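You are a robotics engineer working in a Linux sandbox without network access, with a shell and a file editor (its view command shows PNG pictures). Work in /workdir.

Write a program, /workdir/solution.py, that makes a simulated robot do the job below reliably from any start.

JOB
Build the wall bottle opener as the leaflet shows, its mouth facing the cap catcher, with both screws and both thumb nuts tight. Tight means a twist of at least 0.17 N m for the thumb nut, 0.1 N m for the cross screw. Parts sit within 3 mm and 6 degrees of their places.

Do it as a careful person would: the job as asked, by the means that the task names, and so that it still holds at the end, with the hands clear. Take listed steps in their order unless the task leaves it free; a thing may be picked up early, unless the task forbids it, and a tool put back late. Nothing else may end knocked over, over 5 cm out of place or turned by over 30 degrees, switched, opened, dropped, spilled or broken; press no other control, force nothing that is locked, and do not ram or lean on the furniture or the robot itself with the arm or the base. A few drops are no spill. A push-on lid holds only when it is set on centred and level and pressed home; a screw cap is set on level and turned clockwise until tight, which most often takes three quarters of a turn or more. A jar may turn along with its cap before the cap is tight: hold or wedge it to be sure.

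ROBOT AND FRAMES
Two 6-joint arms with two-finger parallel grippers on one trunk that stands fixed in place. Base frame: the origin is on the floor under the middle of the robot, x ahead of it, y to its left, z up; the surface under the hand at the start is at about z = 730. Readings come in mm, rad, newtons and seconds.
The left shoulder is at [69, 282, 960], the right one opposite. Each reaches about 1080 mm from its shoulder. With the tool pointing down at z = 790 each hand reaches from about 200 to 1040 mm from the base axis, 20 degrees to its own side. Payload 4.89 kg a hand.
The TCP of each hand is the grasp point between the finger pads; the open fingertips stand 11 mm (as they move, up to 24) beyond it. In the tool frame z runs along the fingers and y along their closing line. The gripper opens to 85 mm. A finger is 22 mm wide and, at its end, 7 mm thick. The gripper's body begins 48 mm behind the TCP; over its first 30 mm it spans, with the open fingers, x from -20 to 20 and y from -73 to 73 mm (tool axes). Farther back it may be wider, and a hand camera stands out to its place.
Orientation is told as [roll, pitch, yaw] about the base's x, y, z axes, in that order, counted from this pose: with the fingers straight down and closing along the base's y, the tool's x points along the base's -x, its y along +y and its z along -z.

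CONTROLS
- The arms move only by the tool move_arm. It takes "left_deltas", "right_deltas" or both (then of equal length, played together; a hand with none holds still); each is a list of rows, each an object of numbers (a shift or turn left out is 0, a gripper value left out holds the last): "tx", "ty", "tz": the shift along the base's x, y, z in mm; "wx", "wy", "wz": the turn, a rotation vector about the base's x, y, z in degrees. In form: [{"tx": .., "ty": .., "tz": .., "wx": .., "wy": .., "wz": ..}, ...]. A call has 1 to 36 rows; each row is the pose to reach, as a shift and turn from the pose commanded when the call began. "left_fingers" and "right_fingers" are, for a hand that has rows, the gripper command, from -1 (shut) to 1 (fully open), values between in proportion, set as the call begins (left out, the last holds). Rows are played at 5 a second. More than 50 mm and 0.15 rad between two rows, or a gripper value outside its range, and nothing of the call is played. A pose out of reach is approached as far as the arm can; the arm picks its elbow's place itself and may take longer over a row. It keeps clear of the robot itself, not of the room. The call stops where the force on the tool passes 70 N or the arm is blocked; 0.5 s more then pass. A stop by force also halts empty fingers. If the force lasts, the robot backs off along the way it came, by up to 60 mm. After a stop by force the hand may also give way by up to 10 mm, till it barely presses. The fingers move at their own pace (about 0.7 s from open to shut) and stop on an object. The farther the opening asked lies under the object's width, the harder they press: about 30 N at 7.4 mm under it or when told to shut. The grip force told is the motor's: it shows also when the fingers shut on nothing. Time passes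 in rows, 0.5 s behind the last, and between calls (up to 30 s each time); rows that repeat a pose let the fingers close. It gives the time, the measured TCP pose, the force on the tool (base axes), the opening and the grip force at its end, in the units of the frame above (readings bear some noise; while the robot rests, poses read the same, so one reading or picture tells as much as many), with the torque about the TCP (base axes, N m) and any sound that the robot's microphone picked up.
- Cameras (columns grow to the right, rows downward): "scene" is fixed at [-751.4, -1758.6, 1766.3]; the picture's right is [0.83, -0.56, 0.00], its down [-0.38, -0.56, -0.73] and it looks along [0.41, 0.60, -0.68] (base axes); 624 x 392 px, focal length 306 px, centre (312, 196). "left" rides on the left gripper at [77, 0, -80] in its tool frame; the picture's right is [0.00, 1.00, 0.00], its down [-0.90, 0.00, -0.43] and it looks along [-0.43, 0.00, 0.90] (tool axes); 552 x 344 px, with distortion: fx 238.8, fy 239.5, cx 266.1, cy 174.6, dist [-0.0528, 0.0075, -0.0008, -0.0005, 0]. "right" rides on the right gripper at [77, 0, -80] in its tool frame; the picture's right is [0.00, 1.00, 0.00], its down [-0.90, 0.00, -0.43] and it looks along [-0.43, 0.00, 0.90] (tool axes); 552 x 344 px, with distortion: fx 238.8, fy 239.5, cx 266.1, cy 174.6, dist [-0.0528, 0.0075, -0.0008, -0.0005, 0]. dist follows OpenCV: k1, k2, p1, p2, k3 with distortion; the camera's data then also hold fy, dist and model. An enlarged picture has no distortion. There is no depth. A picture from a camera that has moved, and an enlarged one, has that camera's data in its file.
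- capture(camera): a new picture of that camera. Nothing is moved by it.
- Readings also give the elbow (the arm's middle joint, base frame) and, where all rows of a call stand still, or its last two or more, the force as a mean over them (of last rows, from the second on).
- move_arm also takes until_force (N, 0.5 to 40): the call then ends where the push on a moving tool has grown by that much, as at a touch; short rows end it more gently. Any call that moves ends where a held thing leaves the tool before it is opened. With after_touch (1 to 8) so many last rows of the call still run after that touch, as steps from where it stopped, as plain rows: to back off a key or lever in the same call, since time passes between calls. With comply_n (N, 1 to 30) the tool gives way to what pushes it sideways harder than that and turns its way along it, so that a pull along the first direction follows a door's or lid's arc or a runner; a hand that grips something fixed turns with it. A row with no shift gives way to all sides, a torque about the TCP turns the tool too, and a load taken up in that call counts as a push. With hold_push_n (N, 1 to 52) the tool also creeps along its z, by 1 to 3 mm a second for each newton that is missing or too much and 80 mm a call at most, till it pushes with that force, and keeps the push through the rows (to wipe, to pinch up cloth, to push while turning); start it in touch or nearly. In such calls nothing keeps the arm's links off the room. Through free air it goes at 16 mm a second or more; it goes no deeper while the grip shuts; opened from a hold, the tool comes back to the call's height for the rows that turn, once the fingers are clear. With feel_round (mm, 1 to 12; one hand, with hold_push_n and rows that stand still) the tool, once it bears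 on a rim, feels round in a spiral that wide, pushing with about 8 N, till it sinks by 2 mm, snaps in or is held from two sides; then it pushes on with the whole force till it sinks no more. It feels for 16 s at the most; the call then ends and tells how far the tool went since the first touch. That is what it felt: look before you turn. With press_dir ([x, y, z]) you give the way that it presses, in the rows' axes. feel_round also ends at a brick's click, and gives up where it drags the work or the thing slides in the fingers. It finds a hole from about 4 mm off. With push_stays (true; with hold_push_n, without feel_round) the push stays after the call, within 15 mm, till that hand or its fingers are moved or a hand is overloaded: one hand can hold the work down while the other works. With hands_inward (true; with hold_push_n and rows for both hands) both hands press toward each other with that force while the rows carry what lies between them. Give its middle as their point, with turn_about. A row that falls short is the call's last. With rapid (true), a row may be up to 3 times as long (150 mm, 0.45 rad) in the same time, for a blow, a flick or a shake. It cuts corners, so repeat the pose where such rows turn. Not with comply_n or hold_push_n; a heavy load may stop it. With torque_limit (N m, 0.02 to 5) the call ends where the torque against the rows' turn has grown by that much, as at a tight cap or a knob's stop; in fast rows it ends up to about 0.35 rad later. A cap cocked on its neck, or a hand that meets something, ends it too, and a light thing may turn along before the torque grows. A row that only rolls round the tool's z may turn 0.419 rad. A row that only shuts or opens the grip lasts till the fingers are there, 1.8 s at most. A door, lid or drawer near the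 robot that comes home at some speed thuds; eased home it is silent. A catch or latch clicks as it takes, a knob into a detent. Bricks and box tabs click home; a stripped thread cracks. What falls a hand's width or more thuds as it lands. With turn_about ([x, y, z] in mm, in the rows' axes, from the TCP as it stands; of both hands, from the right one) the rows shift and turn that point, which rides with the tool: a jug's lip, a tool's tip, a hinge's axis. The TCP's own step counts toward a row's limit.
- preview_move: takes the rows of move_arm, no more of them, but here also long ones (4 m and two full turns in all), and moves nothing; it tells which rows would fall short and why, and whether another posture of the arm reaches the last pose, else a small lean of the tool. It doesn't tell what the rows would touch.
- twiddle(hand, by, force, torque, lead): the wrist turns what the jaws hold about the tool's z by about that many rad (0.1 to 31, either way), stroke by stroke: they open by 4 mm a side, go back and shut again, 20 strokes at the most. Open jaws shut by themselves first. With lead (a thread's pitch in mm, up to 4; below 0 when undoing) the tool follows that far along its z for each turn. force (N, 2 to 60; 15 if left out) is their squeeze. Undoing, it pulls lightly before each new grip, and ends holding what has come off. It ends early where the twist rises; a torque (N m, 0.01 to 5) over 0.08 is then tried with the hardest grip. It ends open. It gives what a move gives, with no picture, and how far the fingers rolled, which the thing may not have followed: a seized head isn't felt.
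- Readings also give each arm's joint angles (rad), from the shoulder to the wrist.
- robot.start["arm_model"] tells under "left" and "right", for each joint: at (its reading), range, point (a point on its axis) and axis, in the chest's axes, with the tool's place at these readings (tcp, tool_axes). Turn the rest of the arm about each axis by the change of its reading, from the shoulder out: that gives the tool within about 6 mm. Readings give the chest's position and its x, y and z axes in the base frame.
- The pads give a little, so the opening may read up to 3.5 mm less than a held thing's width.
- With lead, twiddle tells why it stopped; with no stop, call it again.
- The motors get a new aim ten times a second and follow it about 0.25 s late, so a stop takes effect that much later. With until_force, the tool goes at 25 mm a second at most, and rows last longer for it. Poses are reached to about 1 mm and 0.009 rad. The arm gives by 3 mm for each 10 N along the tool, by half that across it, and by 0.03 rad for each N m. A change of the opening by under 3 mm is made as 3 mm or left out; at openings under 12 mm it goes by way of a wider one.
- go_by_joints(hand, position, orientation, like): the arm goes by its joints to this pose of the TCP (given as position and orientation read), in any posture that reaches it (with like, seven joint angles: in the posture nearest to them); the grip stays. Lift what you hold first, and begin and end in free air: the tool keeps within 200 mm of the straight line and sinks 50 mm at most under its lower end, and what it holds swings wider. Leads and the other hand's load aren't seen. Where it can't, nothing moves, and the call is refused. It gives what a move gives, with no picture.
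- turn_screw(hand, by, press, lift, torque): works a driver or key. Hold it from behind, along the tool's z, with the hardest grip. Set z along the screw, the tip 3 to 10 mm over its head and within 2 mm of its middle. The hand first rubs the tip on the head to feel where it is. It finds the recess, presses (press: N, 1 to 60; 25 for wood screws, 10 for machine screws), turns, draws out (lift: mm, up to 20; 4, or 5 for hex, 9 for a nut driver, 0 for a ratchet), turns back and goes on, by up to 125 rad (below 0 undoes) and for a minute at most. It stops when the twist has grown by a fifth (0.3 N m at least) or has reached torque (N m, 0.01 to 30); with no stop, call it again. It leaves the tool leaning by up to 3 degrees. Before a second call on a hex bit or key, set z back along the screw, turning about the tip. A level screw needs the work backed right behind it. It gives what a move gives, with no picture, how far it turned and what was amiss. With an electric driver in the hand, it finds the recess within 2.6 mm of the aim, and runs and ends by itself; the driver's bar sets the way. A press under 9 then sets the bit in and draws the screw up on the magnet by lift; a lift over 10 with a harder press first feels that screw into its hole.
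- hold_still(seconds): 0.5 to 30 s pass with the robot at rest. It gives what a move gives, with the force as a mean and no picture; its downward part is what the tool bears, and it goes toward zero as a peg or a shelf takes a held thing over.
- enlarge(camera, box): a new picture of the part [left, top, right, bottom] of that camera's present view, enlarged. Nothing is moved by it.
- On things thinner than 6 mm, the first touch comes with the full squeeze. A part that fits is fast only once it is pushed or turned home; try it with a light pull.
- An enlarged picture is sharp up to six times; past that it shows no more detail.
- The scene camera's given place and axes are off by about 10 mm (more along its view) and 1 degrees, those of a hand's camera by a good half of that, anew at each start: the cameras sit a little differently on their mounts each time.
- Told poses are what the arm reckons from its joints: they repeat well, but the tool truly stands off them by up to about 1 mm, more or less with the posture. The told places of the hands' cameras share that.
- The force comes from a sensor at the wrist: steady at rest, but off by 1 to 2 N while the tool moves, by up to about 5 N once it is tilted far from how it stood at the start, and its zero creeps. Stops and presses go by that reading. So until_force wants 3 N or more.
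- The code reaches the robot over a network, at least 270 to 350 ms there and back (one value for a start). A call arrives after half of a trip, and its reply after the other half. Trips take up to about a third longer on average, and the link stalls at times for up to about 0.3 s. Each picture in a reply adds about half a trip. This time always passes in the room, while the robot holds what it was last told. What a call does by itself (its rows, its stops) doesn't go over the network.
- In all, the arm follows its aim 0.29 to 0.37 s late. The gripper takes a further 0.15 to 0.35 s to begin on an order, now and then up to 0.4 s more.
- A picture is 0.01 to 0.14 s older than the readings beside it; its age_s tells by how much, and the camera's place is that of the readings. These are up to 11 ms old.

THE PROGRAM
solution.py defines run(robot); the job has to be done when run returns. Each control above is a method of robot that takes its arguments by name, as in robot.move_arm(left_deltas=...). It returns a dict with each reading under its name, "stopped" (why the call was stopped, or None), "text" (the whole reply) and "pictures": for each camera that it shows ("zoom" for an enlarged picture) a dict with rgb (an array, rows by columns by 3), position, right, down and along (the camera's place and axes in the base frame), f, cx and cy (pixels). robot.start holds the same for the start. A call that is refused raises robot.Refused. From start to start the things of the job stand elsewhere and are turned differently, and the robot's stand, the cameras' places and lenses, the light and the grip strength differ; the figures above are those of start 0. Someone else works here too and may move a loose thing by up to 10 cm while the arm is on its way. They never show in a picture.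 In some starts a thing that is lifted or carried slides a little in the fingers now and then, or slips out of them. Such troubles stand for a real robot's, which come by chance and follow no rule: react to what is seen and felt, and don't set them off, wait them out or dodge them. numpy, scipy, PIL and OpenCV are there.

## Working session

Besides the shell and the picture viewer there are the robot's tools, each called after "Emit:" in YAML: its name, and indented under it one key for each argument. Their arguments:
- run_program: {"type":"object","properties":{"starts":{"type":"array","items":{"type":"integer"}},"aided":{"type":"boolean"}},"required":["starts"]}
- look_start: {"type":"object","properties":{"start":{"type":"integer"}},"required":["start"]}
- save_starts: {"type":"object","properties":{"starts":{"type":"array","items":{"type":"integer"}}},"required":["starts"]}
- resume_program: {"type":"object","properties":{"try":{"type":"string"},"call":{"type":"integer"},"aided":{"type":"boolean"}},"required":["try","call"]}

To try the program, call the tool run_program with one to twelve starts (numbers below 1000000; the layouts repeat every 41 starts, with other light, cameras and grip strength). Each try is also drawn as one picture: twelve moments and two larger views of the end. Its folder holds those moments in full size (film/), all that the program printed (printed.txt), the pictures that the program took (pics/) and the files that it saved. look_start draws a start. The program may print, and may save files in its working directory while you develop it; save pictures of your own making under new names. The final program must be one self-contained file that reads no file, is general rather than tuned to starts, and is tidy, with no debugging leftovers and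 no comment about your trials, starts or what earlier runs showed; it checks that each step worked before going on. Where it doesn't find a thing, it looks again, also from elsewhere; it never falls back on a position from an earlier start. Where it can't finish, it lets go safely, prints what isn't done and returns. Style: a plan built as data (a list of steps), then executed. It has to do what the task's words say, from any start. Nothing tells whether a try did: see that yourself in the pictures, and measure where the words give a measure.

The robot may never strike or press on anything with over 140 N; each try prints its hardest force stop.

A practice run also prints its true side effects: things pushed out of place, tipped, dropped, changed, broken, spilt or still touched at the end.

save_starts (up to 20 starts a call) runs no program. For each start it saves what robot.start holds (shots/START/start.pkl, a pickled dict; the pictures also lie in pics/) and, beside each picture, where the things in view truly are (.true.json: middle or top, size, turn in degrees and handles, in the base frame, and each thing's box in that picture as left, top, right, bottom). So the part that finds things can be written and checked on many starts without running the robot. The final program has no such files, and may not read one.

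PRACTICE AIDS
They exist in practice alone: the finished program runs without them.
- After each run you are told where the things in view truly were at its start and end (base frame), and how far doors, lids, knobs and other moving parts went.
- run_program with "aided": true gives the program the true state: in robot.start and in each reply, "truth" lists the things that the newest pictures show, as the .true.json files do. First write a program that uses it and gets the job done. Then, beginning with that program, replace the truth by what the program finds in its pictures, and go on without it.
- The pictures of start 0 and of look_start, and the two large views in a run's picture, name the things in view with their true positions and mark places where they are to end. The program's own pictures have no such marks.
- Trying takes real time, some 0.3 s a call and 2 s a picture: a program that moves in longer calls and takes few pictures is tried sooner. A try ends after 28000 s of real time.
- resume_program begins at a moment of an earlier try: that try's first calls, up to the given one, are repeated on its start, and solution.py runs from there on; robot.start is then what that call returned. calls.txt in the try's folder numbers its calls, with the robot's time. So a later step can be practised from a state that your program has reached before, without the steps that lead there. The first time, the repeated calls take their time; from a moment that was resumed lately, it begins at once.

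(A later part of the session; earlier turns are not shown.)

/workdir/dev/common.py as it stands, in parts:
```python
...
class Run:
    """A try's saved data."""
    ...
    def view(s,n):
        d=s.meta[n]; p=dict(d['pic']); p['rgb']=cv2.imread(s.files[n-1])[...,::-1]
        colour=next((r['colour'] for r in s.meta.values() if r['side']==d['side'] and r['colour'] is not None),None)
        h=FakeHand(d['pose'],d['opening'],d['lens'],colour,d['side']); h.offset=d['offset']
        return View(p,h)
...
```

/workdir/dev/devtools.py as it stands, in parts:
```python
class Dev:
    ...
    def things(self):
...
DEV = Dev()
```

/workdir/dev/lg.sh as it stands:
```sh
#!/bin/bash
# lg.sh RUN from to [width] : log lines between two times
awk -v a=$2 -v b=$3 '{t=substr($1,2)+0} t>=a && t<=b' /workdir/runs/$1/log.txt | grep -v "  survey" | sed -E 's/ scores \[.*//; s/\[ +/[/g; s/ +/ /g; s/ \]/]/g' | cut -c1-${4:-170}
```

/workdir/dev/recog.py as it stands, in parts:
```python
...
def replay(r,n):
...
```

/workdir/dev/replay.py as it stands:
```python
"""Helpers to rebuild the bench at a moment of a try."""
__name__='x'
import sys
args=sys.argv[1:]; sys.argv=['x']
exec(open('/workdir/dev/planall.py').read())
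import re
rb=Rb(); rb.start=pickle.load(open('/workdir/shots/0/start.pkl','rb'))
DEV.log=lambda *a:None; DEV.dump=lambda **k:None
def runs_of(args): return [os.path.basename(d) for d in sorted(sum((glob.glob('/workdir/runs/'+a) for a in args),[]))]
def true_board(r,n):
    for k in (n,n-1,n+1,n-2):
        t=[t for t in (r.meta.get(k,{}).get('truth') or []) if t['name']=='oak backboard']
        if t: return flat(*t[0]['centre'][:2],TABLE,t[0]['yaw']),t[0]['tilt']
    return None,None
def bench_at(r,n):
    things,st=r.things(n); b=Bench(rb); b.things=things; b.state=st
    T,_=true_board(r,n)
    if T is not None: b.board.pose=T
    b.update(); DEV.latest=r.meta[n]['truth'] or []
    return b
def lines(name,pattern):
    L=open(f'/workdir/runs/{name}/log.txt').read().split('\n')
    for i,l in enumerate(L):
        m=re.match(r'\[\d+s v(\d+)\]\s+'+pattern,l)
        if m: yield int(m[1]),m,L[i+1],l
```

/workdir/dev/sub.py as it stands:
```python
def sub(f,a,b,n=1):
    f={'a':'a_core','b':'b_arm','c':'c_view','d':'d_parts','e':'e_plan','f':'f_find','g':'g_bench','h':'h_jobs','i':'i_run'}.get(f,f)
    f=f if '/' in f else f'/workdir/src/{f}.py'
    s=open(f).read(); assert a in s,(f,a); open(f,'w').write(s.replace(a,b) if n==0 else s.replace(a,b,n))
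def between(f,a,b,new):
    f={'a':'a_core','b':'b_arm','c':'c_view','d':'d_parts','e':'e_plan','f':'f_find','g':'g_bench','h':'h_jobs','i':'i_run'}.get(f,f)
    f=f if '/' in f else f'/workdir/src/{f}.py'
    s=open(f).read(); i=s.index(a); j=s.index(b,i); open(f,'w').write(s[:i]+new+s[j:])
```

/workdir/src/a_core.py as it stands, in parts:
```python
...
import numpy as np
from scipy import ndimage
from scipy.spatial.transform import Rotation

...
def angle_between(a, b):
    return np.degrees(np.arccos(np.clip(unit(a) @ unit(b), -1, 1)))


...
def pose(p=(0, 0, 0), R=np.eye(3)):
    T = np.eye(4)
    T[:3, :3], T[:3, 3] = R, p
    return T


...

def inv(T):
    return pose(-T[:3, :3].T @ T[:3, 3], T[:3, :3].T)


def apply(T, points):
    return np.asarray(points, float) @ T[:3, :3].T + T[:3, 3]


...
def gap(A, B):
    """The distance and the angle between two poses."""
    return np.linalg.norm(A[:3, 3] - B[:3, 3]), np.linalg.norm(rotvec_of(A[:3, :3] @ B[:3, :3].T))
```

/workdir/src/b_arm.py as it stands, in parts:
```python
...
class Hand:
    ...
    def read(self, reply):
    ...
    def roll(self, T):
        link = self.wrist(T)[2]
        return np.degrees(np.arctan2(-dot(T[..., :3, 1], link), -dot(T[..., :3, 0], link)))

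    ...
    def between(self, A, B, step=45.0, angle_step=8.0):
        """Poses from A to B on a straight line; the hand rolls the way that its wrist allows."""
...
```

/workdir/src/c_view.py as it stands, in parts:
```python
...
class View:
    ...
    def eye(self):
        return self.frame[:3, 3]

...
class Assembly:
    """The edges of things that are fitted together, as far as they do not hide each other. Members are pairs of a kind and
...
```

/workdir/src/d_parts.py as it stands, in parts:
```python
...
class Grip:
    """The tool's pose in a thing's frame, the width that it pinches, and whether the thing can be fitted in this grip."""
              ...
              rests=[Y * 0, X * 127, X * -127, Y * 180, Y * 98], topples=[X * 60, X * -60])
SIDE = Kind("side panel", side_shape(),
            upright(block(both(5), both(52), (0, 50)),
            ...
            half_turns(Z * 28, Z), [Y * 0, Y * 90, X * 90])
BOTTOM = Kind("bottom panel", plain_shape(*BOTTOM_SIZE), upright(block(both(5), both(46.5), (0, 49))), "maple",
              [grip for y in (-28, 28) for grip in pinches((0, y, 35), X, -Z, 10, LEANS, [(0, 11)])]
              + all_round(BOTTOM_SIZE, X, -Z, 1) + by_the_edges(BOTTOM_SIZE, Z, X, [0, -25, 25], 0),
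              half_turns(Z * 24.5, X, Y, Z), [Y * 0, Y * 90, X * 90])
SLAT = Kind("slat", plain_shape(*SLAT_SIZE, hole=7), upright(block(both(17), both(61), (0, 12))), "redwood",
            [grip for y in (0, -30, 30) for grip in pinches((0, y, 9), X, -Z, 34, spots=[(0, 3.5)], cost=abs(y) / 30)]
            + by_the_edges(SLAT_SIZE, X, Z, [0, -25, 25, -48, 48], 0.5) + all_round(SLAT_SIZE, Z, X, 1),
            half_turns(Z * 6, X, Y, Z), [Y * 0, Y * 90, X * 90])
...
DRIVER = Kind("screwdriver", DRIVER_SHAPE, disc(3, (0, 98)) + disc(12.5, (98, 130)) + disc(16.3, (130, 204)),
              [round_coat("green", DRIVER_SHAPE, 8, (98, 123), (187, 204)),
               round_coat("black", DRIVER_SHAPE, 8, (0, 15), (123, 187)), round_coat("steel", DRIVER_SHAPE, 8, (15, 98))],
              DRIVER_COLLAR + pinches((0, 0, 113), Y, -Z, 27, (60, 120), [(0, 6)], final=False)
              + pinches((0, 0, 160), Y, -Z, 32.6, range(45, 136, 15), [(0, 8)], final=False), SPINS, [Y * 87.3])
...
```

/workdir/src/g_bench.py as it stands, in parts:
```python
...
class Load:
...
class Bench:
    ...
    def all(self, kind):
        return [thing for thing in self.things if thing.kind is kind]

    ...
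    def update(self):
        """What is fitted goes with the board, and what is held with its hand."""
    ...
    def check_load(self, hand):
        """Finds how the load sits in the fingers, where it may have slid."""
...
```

```bash
cd /workdir && dev/lg.sh 024_start110 1030 1390 190 | grep -v "board backb" | sed -E 's/bottom panel/BP/; s/support/sup/' | head -60; grep -n "137[0-9]\|138[0-9]" runs/024_start110/calls.txt | tail -8 | cut -c1-300
```

```text
[1033s v123] recognised BP right sup 0.98 fill 0.8 at [651. -171. 762.] err [1.2 -0. 0.5] yaw 0 tilt 0/0
[1033s v123] leg BP left grip 0 last lean 0
[1045s v124] last look BP sup 0.99 82 moved [-0.58 -0.11 -0.01] err [0.6 -0.1 0.5] yaw 0 tilt 0/0
[1053s v124] grasp BP left opening 9.9 of 10 force [-0.01 -0.21 0.61]
[1054s v125] load BP sup 1.0 58 slid [-0.1 -0.24 -0.01] [-0.06 0.12 -0.14] err [-0.3 0.6 -0.3] yaw 1 tilt 0/0
[1060s v127] load BP sup 0.93 58 slid [0.03 0.06 -0.11] [0.03 0.2 -0.07] err [0.1 1.4 -0.3] yaw 1 tilt 3/3
[1063s v129] load BP sup 0.95 58 slid [-0.19 0.02 -0.16] [0.01 0.21 -0.02] err [0.3 0.7 -0.] yaw 1 tilt 3/3
[1070s v130] load BP sup 0.69 58 slid [-0.07 0.35 0.04] [0.06 -0.36 0.37] err [0.3 0.1 -4.2] yaw -1 tilt 0/7
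[1070s v130] press_in BP 50.0 0 highest 0.92 at [1.3 0.36 40.83] force [-0.9 -0.4 5.3]
[1074s v132] load BP sup 0.92 79 slid [-1.71 -0.37 -14.09] [-0.1 24.09 -0.53] err [-0.2 0.3 0.1] yaw 1 tilt 27/27
[1074s v132] SETBACK Refused('row 1 steps farther than a row can; nothing moved') _answer:53 < call:67 < play:195 < corner_first:1925 < press_in:1941 < seat_part:2026
[1074s v132] STEP stand the BP in its groove cpu 71
[1104s v134] recognised BP right sup 0.99 fill 0.87 at [501. -280. 754.] err [1.7 -0.1 0.5] yaw -0 tilt 0/0
[1104s v134] leg BP left grip 0 last lean 0
[1115s v135] last look BP sup 0.93 82 moved [-1.22 -0.16 -0.02] err [0.5 -0.3 0.5] yaw -0 tilt 0/0
[1123s v135] grasp BP left opening 9.9 of 10 force [0.79 0.05 0.49]
[1125s v136] load BP sup 0.88 58 slid [0.26 -0.25 0.52] [-0.06 -0.68 -0.15] err [0.3 0.6 -0.4] yaw -0 tilt 1/0
[1131s v136] CALL left {} stopped in row 20 (left hand): the held thing left the tool; the commanded pose is now the measured one [] at [826.24 173.7 875.61]
[1133s v136] SETBACK Setback('the BP slipped out of the fingers') lose:208 < play:201 < follow:215 < cross:1315 < travel:1282 < sight:1874 < corner_first:1920 < press_in:1941 < sea
[1133s v136] STEP stand the BP in its groove cpu 75
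[1154s v140] recognised BP left sup 0.91 fill 0.93 at [839. 85. 735.] err [0.3 0.5 0.] yaw -7 tilt 90/90
[1154s v140] leg BP left grip 103 stop at [483. -297. 735.] lean 0
[1158s v141] last look BP sup 0.9 134 moved [-0.29 0.02 -0.25] err [0. 0.5 -0.3] yaw -7 tilt 90/90
[1166s v141] grasp BP left opening 49.0 of 49.0 force [0.82 0.13 0.34]
[1168s v142] load BP sup 0.99 117 slid [-0.19 -0.17 0.09] [-0.19 -0.23 -0.01] err [-0. 0.8 0.3] yaw -48 tilt 90/90
[1197s v144] recognised BP right sup 0.87 fill 0.94 at [501. -280. 735.] err [1.1 -0.1 -0.3] yaw 68 tilt 90/90
[1197s v144] leg BP left grip 66 stop at [483. 3. 776.] lean 30
[1208s v145] last look BP sup 0.97 139 moved [-1.37 -0.19 0.03] err [-0.2 -0.3 -0.2] yaw 69 tilt 90/90
[1217s v145] grasp BP left opening 49.0 of 49.0 force [1.53 -0.07 0.65]
[1218s v146] load BP sup 0.9 116 slid [-0.36 -0.04 0.13] [0.04 0.05 0.16] err [0.8 -0.6 -0.8] yaw 84 tilt 90/90
[1241s v148] recognised BP left sup 0.95 fill 0.74 at [499. 21. 777.] err [0.3 0.2 0.9] yaw -1 tilt 90/90
[1241s v148] leg BP right grip 12 stop at [500. -280. 730.] lean 45
[1253s v149] last look BP sup 0.6 124 moved [0.17 -0.44 -0.17] err [0.4 -0.3 0.7] yaw -0 tilt 90/90
[1263s v149] grasp BP right opening 9.9 of 10 force [-0.19 -0.57 -0.88]
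[1264s v150] load BP sup 0.86 63 slid [-0.19 -0.08 1.27] [-0.03 0.1 -0.03] err [0.9 0.7 -0.6] yaw 0 tilt 90/90
[1286s v152] recognised BP right sup 0.96 fill 0.87 at [501. -279. 754.] 
[1286s v152] leg BP left grip 0 last lean 0
[1298s v153] last look BP sup 0.94 82 moved [-1.08 0.43 -0.02] 
[1305s v153] grasp BP left opening 9.9 of 10 force [0.59 -0.27 0.49]
[1306s v154] load BP sup 1.0 57 slid [-0.69 -0.29 1.18] [-0.14 -0.81 -0.11] err [0.6 0. -0.8] yaw -0 tilt 1/180
[1314s v156] load BP sup 1.0 58 slid [0.48 0.1 -0.51] [0.02 0.75 -0.05] err [-0.6 -0.3 -0.6] yaw 0 tilt 2/178
[1317s v158] load BP sup 1.0 58 slid [0.18 0.03 -0.36] [-0. 0.43 -0.02] err [-0.2 0.4 -0.6] yaw 0 tilt 2/177
[1324s v159] load BP sup 0.95 58 slid [0.01 0.02 -0.19] [0. 0.11 -0.02] err [0.1 0.8 0.1] yaw 0 tilt 0/180
[1324s v159] press_in BP 50.0 0 highest -2.0 at [0.17 -0.03 37.7] force [0.5 0. 0.2]
[1327s v161] load BP sup 0.95 59 slid [-0.58 -0.01 2.51] [-0.02 -4.96 0.02] err [0.6 -0.1 1.3] yaw 0 tilt 14/166
[1334s v162] load BP sup 0.93 60 slid [0.28 0.07 0.18] [0.03 -0.34 -0.06] err [-0.1 -0.2 0.2] yaw 0 tilt 0/180
[1334s v162] press_in BP 6.0 0 highest 1.94 at [2.92 -0.77 1.8] force [1.2 -1. 12.]
[1348s v164] confirm BP sup 0.91 271 off [2.35 -0.42 3.33] [0.26 0.22 -0.06] err [-0.3 0.1 1.] yaw 0 tilt 0/180
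[1348s v164] SETBACK Setback('the BP is not in its place') confirm:2003 < leave:2011 < seat_part:2027
[1348s v164] STEP stand the BP in its groove cpu 90
[1359s v166] recognised BP left sup 0.51 fill 0.18 at [829. 197. 766.] err [1.2 -3. -2.3] yaw 0 tilt 0/180
[1359s v166] leg BP left grip 3 last lean 16
[1364s v167] last look BP sup 0.9 74 moved [-1.48 0.55 -0.05] err [-0.3 -2.4 -2.4] yaw 1 tilt 0/180
[1370s v167] SETBACK Setback('the fingers met something above the BP') take:1563 < fetch:1676 < pick:1982 < seat_part:2023
[1370s v167] STEP stand the BP in its groove cpu 93
[1379s v169] recognised BP left sup 0.64 fill 0.62 at [826. 200. 763.] err [-2. -0. -5.3] yaw 1 tilt 0/180
[1379s v169] leg BP left grip 3 last lean 19
[1385s v170] last look BP sup 0.5 63 moved [1.35 -0.02 0.] err [-0.6 -0. -5.3] yaw 0 tilt 0/180
[1385s v170] SETBACK Refused('row 3 steps farther than a row can; nothing moved') _answer:53 < call:67 < play:195 < follow:215 < take:1559 < fetch:1676 < pick:1982 < seat_part:2023
[1385s v170] STEP stand the BP in its groove cpu 95
489:489 1372.0 s move_arm
490:490 1374.4 s move_arm
491:491 1374.7 s enlarge
492:492 1379.4 s move_arm
493:493 1379.7 s enlarge
494:494 1385.4 s move_arm
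495:495 1385.8 s enlarge
496:496 1388.5 s move_arm
```

```bash
cd /workdir && cat > /tmp/r.py <<'EOF'
exec(open('/workdir/dev/replay.py').read())
r=Run('024_start110'); b=bench_at(r,169); th=b.things[b.state['index']]
th.pose=[x for x in r.get('best',169)][0]['pose']; print(th.pose, np.linalg.det(th.pose[:3,:3]))
hand=b.hands[0]; v=r.view(170); print(v.tool, hand.roll(v.tool))
seen=r.get('best',170)[0]['pose']; change=seen@inv(th.pose); print(change)
above=change@v.tool
P=hand.between(v.tool,above); print(len(P),[gap(a,c) for a,c in zip([v.tool]+P,P+[above])][:5])
EOF
python3 /tmp/r.py
```

```text
[[ -1.25  -0.01   0.   826.03]
 [  0.01  -1.03   0.   199.99]
 [  0.     0.     0.81 742.87]
 [  0.     0.     0.     1.  ]] 1.0313658113978448
[[ -0.01  -1.     0.   825.34]
 [ -0.95   0.01  -0.32 174.5 ]
 [  0.32  -0.01  -0.95 815.21]
 [  0.     0.     0.     1.  ]] 91.79878459771861
[[   1.55    0.      0.   -454.93]
 [  -0.      1.05    0.     -7.46]
 [   0.      0.      0.65  258.62]
 [   0.      0.      0.      1.  ]]
2 [(np.float64(12.618585720675622), np.float64(5.001471928822462)), (np.float64(12.618585720675627), np.float64(5.001471928822463)), (np.float64(0.0), np.float64(10.002685509582111))]
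```

```bash
cd /workdir && python3 - <<'EOF'
exec(open('/workdir/dev/common.py').read())
for s in (46,55,66,75,94):
    r=Run(f'024_start{s}'); print(s,[(x['n'],float('%.1g'%np.abs(x['pose'][:3,:3]@x['pose'][:3,:3].T-np.eye(3)).max())) for x in r.rows if x['what']=='best' and x['kind']=='backboard'][::5])
EOF
python3 - <<'EOF'
exec(open('/workdir/dev/sub.py').read())
sub('a','''def inv(T):
    return pose(-T[:3, :3].T @ T[:3, 3], T[:3, :3].T)


''','')
sub('a','from scipy import ndimage\n','from numpy.linalg import inv\nfrom scipy import ndimage\n')
EOF
grep -n "inv(" src/*.py | wc -l; dev/lg.sh 024_start73 960 1162 170 | grep -E "press_in|load side" | sed -E 's/side panel/SP/; s/support/sup/' | head -44
```

```text
46 [(27, 2e-15), (47, 5e-13), (72, 1e-10), (100, 3e-08), (117, 7e-06), (135, 0.002), (148, 7e-16), (167, 2e-13), (185, 4e-11)]
55 [(27, 3e-15), (46, 7e-13), (71, 6e-11), (81, 2e-15), (104, 4e-13), (131, 2e-10), (147, 4e-08), (163, 1e-05), (188, 0.005), (198, 1.0)]
66 [(27, 2e-15), (47, 5e-13), (79, 1e-10), (113, 3e-08), (129, 7e-06), (147, 0.002), (168, 0.3)]
75 [(27, 1e-15), (57, 4e-13), (86, 9e-11), (120, 2e-08), (137, 5e-06), (156, 0.001), (170, 4.0), (213, 4.0), (264, 4e-16), (277, 4e-12), (300, 9e-10)]
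94 [(27, 2e-15), (43, 5e-13), (75, 1e-10), (95, 3e-08), (120, 7e-06), (138, 0.002), (155, 0.8), (175, 7e-14), (198, 2e-11), (231, 7e-09)]
32
[982s v110] load SP sup 0.9 126 slid [-0.03 -0.14 -0.12] [-0.18 -0.13 -0.34] err [0.7 0.2 0.6] yaw 1 tilt 0/0
[988s v112] load SP sup 0.56 128 slid [0.16 -0.29 0.05] [0.13 0.43 0.18] err [-0.9 0.8 5.7] yaw -0 tilt 14/14
[991s v114] load SP sup 0.66 128 slid [0.37 -0.08 0.12] [0.13 0.59 0.05] err [-1.1 0.1 5.5] yaw 1 tilt 14/14
[998s v114] press_in SP 6.0 0 highest 5.23 at [0.2 0.35 4.82] force [-5.4 -2.5 14.7]
[1006s v114] press_in SP 6.0 0 highest 5.34 at [0.13 0.67 4.82] force [-0.1 0.6 1.1]
[1009s v116] load SP sup 0.6 126 slid [-0.83 -0.07 -1.54] [-0.76 -2.96 0.61] err [1.1 -0. 6.5] yaw -1 tilt 3/1
[1012s v116] press_in SP 6.0 1 highest 9.52 at [-0.37 -0.79 9.45] force [-0.2 1.1 1.]
[1021s v116] press_in SP 6.0 1 highest 9.52 at [-0.47 -0.32 9.45] force [-0.4 0.5 1.1]
[1024s v118] load SP sup 0.63 128 slid [0.15 0.06 -0.03] [-0.44 0.09 -0.17] err [0.3 2.2 6.8] yaw -1 tilt 13/15
[1032s v118] press_in SP 6.0 2 highest 5.21 at [0.74 -2.14 5.19] force [0.8 2.6 14.5]
[1040s v118] press_in SP 6.0 2 highest 5.32 at [0.55 -2.44 5.29] force [-0.6 0.7 1.5]
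[1042s v120] load SP sup 0.61 128 slid [0.02 0.16 0.01] [0.6 -0.64 -0.02] err [1.2 -0.4 4.9] yaw 0 tilt 1/1
[1046s v120] press_in SP 6.0 3 highest 10.45 at [-0.32 0.21 10.18] force [-0.1 0.4 0.9]
[1054s v120] press_in SP 6.0 3 highest 8.98 at [0.83 0.85 8.38] force [0.1 0.6 0.7]
[1058s v122] load SP sup 0.7 131 slid [0.53 -0.17 -1.59] [-0.76 -0.41 -0.11] err [1.7 -1.8 6.8] yaw -0 tilt 14/12
[1065s v122] press_in SP 6.0 4 highest 7.43 at [-0.35 -0.55 6.66] force [-6.4 -3.4 17.5]
[1073s v122] press_in SP 6.0 4 highest 8.05 at [0.05 -1.01 6.75] force [0.4 1.7 1.6]
[1076s v124] load SP sup 0.72 131 slid [0.12 0.06 -0.44] [-0.18 -1.37 -0.02] err [0.1 0.1 6.8] yaw 0 tilt 1/2
[1080s v124] press_in SP 6.0 5 highest 10.31 at [-0.32 -0.35 10.03] force [-0.5 0.7 0.7]
[1088s v124] press_in SP 6.0 5 highest 9.62 at [-0.6 -0.69 9.52] force [-0.5 0.6 1.4]
[1092s v126] load SP sup 0.71 132 slid [-0.04 0.02 -0.06] [-0.09 -0.05 -0.08] err [-0.4 1.2 6.3] yaw 0 tilt 13/14
[1098s v126] press_in SP 6.0 6 highest 6.96 at [0.58 0.27 6.66] force [-6.3 -0.2 17.1]
[1106s v126] press_in SP 6.0 6 highest 6.76 at [0.63 1.07 6.46] force [0.4 0.9 0.7]
[1109s v128] load SP sup 0.58 129 slid [-0.13 0.07 0.01] [0.07 -0.32 -0.16] err [0.3 -0.2 7.1] yaw -0 tilt 0/2
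[1115s v128] press_in SP 6.0 7 highest 12.48 at [-0.13 0.13 12.16] force [-0.4 -0.1 -0.4]
[1123s v128] press_in SP 6.0 7 highest 7.46 at [1.32 0.82 6.87] force [-0.2 0.4 0.7]
[1127s v130] load SP sup 0.63 131 slid [0.12 -0.01 0.08] [0.06 -0.63 -0.02] err [-0.6 2. 6.4] yaw 0 tilt 13/15
[1134s v130] press_in SP 6.0 8 highest 5.56 at [-0.21 -1.77 5.46] force [0. 1.6 14.]
[1142s v130] press_in SP 6.0 8 highest 5.67 at [-0.68 -1.85 5.56] force [0.1 1. 1.3]
[1145s v132] load SP sup 0.65 121 slid [0.12 0.09 0.1] [0.09 -0.67 0.04] err [-0. -0. 5.7] yaw -0 tilt 1/2
[1150s v132] press_in SP 6.0 9 highest 8.84 at [0.41 -0.28 8.7] force [-1.4 1.9 -0.3]
[1158s v132] press_in SP 6.0 9 highest 8.54 at [-0.38 1.07 8.51] force [0. 1.1 1.]
[1160s v132] SETBACK Setback('the SP would not go in') press_in:1951 < seat_part:2026
```

```bash
cd /workdir
cat > dev/tload.py <<'EOF'
exec(open('/workdir/dev/replay.py').read())
def clean(T): return pose(T[:3,3],Rotation.from_matrix(T[:3,:3]).as_matrix())
def cases(names):
    for name in names:
        r=Run(name)
        for n,m,nxt,l in lines(name,r'load (.*) support (\S+) (\d+)'):
            kind=KINDS[m[2]]; ts=[t for t in r.meta[n]['truth'] or [] if DEV.NAMES.get(t['name']) is kind]
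            start=clean([x for x in r.get('fit',n) if x['kind']==kind.name][0]['start']); old=r.get('best',n)[0]['pose']
            if not ts: continue
            t=min(ts,key=lambda t:np.linalg.norm(apply(start,kind.middle)-t['centre']))
            if np.linalg.norm(apply(start,kind.middle)-t['centre'])>35: continue
            yield name,r,n,kind,start,old,t,float(m[3])
def error(kind,T,t):
    tilt=angle_between(T[:3,2],Z); d=abs(tilt-t['tilt']); d=min(d,abs(180-tilt-t['tilt'])) if kind in (BOTTOM,SLAT) else 0 if kind is DRIVER else d
    return np.linalg.norm(apply(T,kind.middle)-t['centre']),d
def prepare(r,n,kind,start):
    b=bench_at(r,n); v=r.view(n); hand=next(h for h in b.hands if h.side==v.hand.side); hand.pose=v.tool; hand.opening=v.hand.opening; v.hand=hand if False else v.hand
    st=b.state; th=b.things[st['index']] if 'index' in st and b.things[st['index']].kind is kind else next((t for t in b.all(kind) if t.place is None),b.all(kind)[0])
    th.place=None; th.lost=False
    hand.load=Load(th,Grip(pose(),hand.opening+.3,0,True),inv(hand.pose)@start); v.hand=hand; hand.look=lambda *a:v
    return b,hand
if args and args[0]=='run':
    out={}
    for name,r,n,kind,start,old,t,sup in cases(runs_of(args[1:])):
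        b,hand=prepare(r,n,kind,start); res={}; DEV.loaded=lambda hand,seen,before:res.update(s=seen); t0=time.time()
        try: b.check_load(hand); ok=''
        except Setback: ok='SB'
        eo,en=error(kind,old,t),error(kind,res['s'].pose,t); out.setdefault(kind.name,[]).append((sup,res['s'].support,*eo,*en,time.time()-t0))
        bad=lambda e:e[0]>(5 if kind is DRIVER else 2.9) or e[1]>5
        if bad(en) or ok or (bad(eo) and 0): print(kind.name,name[:3],name[9:],n,'old',sup,np.round(eo,1),'new',round(res['s'].support,2),res['s'].count,np.round(en,1),ok,flush=True)
    for k,v in out.items():
        v=np.array(v); print(k,len(v),'sup',np.percentile(v[:,1],[2,10,50]),'old bad',((v[:,2]>2.9)|(v[:,3]>5)).sum(),'new bad',((v[:,4]>2.9)|(v[:,5]>5)).sum(),'t',v[:,6].mean().round(2))
EOF
(python3 dev/tload.py run '022*' > /tmp/t1.txt 2>&1 &  python3 dev/tload.py run '024*' > /tmp/t2.txt 2>&1; wait); cat /tmp/t1.txt /tmp/t2.txt | sed -E 's/\[ +/[/g; s/ +/ /g; s/ \]/]/g'| cut -c1-120 | awk '{k=$1 $2 $3 $4; sub(/[0-9]+old/,"",k); c[$1 $3 $4]++; if (c[$1 $3 $4]<3 || /bad/) print}' | head -70
```

```text
screw 022 41 47 old 0.65 [0.5 5.6] new 0.65 149 [0.5 5.6] 
screw 022 41 49 old 0.74 [0.1 5.3] new 0.74 151 [0.1 5.3] 
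screwdriver 022 41 85 old 0.75 [7.9 0.] new 0.75 453 [7.9 0.] 
screwdriver 022 41 86 old 0.63 [8.1 0.] new 0.63 454 [8.1 0.] 
screwdriver 022 41 90 old 0.68 [10.3 0.] new 0.83 166 [9.4 0.] 
screwdriver 022 41 93 old 0.77 [9.5 0.] new 0.77 168 [9.5 0.] 
screwdriver 022 41 96 old 0.78 [10.4 0.] new 0.79 169 [10.4 0.] 
screwdriver 022 41 98 old 0.82 [13.5 0.] new 0.81 182 [13.7 0.] 
screwdriver 022 41 102 old 0.73 [13. 0.] new 0.91 173 [13.1 0.] 
screwdriver 022 41 105 old 0.78 [13.6 0.] new 0.9 172 [13.6 0.] 
screwdriver 022 41 108 old 0.69 [12.8 0.] new 0.83 169 [13. 0.] 
screwdriver 022 41 110 old 0.72 [13.2 0.] new 0.77 171 [13.2 0.] 
screwdriver 022 41 112 old 0.78 [6.4 0.] new 0.78 276 [6.4 0.] 
screwdriver 022 41 116 old 0.37 [6.3 0.] new 0.33 172 [6.5 0.] 
screwdriver 022 41 119 old 0.65 [5.1 0.] new 0.65 173 [5.3 0.] 
screwdriver 022 41 122 old 0.68 [5. 0.] new 0.68 172 [5.2 0.] 
screwdriver 022 41 133 old 0.66 [5.7 0.] new 0.64 308 [5.7 0.] 
screwdriver 022 41 134 old 0.76 [6.3 0.] new 0.76 327 [6.3 0.] 
screwdriver 022 41 138 old 0.67 [4.6 0.] new 0.79 175 [5.9 0.] 
screwdriver 022 41 141 old 0.77 [5.6 0.] new 0.78 175 [6.6 0.] 
screwdriver 022 41 144 old 0.78 [5.9 0.] new 0.67 171 [6. 0.] 
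screwdriver 022 41 150 old 0.74 [6.8 0.] new 0.72 173 [6.8 0.] 
screwdriver 022 41 153 old 0.84 [8.9 0.] new 0.83 174 [8.6 0.] 
screwdriver 022 41 156 old 0.85 [11.5 0.] new 0.9 173 [11.9 0.] 
screwdriver 022 41 159 old 0.73 [11.5 0.] new 0.92 173 [11.5 0.] 
screwdriver 022 41 161 old 0.65 [12.4 0.] new 0.72 171 [12.4 0.] 
screwdriver 022 41 167 old 0.54 [5.6 0.] new 0.8 183 [6.7 0.] 
screwdriver 022 41 173 old 0.73 [5.3 0.] new 0.72 174 [5.3 0.] 
screwdriver 022 41 176 old 0.71 [5.5 0.] new 0.9 180 [7.1 0.] 
screwdriver 022 41 178 old 0.54 [6.7 0.] new 0.64 169 [7.5 0.] 
screwdriver 022 41 185 old 0.79 [5.4 0.] new 0.79 428 [5.4 0.] 
screwdriver 022 43 68 old 0.42 [5.1 0.] new 0.64 174 [5. 0.] 
screwdriver 022 43 74 old 0.65 [5.8 0.] new 0.73 170 [5.8 0.] 
screwdriver 022 43 80 old 0.59 [5.6 0.] new 0.55 172 [5.4 0.] 
screwdriver 022 43 83 old 0.61 [6. 0.] new 0.66 169 [5.9 0.] 
screwdriver 022 43 85 old 0.74 [7.8 0.] new 0.7 170 [5.2 0.] 
opener 022 46 69 old 0.62 [2.8 0.8] new 0.67 137 [3.2 0.1] 
screwdriver 022 50 64 old 0.77 [5.3 0.] new 0.78 462 [5.3 0.] 
screwdriver 022 50 68 old 0.61 [5.6 0.] new 0.62 168 [5.6 0.] 
screwdriver 022 50 71 old 0.5 [6.3 0.] new 0.74 176 [5.7 0.] 
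screwdriver 022 50 74 old 0.63 [5.9 0.] new 0.79 178 [6.1 0.] 
screwdriver 022 50 78 old 0.7 [5.3 0.] new 0.7 249 [5.3 0.] 
screwdriver 022 50 82 old 0.16 [8.8 0.] new 0.07 166 [8.9 0.] 
screwdriver 022 50 84 old 0.17 [7.5 0.] new 0.07 166 [7.6 0.] 
screwdriver 022 50 88 old 0.34 [7. 0.] new 0.18 166 [7.3 0.] 
screwdriver 022 50 91 old 0.31 [5.5 0.] new 0.28 168 [5.6 0.] 
screwdriver 022 50 94 old 0.65 [5.9 0.] new 0.83 164 [7.7 0.] 
screwdriver 022 50 97 old 0.64 [5.8 0.] new 0.81 166 [6.2 0.] 
screwdriver 022 50 100 old 0.77 [6.7 0.] new 0.75 171 [5.8 0.] 
screwdriver 022 50 103 old 0.75 [6.6 0.] new 0.75 170 [7. 0.] 
screwdriver 022 50 105 old 0.8 [6.8 0.] new 0.84 178 [7.7 0.] 
screwdriver 022 55 89 old 0.64 [5.2 0.] new 0.64 170 [5. 0.] 
screwdriver 022 55 92 old 0.69 [4.8 0.] new 0.77 173 [6.2 0.] 
screwdriver 022 55 100 old 0.81 [8.8 0.] new 0.77 174 [8.8 0.] 
screwdriver 022 55 103 old 0.82 [8.4 0.] new 0.77 174 [8.4 0.] 
screwdriver 022 55 106 old 0.82 [8. 0.] new 0.76 174 [8. 0.] 
screwdriver 022 55 109 old 0.82 [8.4 0.] new 0.77 174 [8.4 0.] 
screwdriver 022 55 112 old 0.83 [8.5 0.] new 0.79 174 [8.5 0.] 
screwdriver 022 55 115 old 0.83 [8.7 0.] new 0.79 172 [8.7 0.] 
screwdriver 022 55 118 old 0.83 [8. 0.] new 0.78 172 [8. 0.] 
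screwdriver 022 55 121 old 0.83 [8. 0.] new 0.78 172 [8. 0.] 
screwdriver 022 55 124 old 0.84 [8.1 0.] new 0.8 172 [8.1 0.] 
screwdriver 022 55 127 old 0.83 [8.9 0.] new 0.78 172 [8.9 0.] 
screwdriver 022 55 130 old 0.83 [8.8 0.] new 0.77 174 [8.8 0.] 
screwdriver 022 55 133 old 0.83 [8.9 0.] new 0.77 174 [8.9 0.] 
screwdriver 022 55 136 old 0.84 [8.3 0.] new 0.78 174 [8.3 0.] 
screwdriver 022 55 139 old 0.84 [8.3 0.] new 0.79 172 [8.3 0.] 
screwdriver 022 55 142 old 0.84 [8.4 0.] new 0.79 172 [8.3 0.] 
screwdriver 022 55 145 old 0.82 [8.5 0.] new 0.86 167 [11. 0.] 
screwdriver 022 55 148 old 0.83 [8.7 0.] new 0.87 167 [11.2 0.] 
```

```bash
cd /workdir && wc src/*.py && ls dev runs | head -100
```

```text
   100    312   2608 src/a_core.py
   164   1039   8683 src/b_arm.py
   338   2282  17387 src/c_view.py
   291   2183  16137 src/d_parts.py
   177   1225   9393 src/e_plan.py
   119    886   7401 src/f_find.py
   586   4130  33444 src/g_bench.py
   439   2332  19247 src/h_jobs.py
    73    402   3552 src/i_run.py
  2287  14791 117852 total
dev:
base.py
build.sh
cal1.py
cal2.py
cal3.py
cal8.pkl
cl.py
col.pkl
col1.py
col2.py
collect1.py
collect2.py
common.py
devtools.py
dims.py
exp1.py
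exp2.py
exp3.py
exp4.py
exp5.py
exp6.py
kin.py
lens9.pkl
lg.sh
lib0.py
mont.py
mos.py
names.py
ov.py
planall.py
prep9.py
rall.py
recog.py
replay.py
stats.py
sub.py
tboard.py
tcal.py
tconfirm.py
tfind.py
tile.py
tload.py
tpass.py
truth9.pkl
tsurvey.py
x_driver.py

runs:
002_start1
005_start0
006_start0
007_start0
008_start0
008_start12
008_start24
008_start5
009_start14
009_start17
009_start18
009_start2
009_start20
009_start26
009_start28
009_start33
009_start34
009_start37
009_start38
009_start9
010_start0
011_start0
012_start0
013_start0
014_start0
015_start0
016_start0
016_start1
016_start10
016_start3
016_start4
016_start5
016_start6
016_start7
017_start1
017_start12
017_start4
017_start6
018_start0
018_start34
018_start5
019_start0
019_start34
019_start5
020_start0
020_start12
020_start34
020_start5
021_start0
021_start5
022_start41
```

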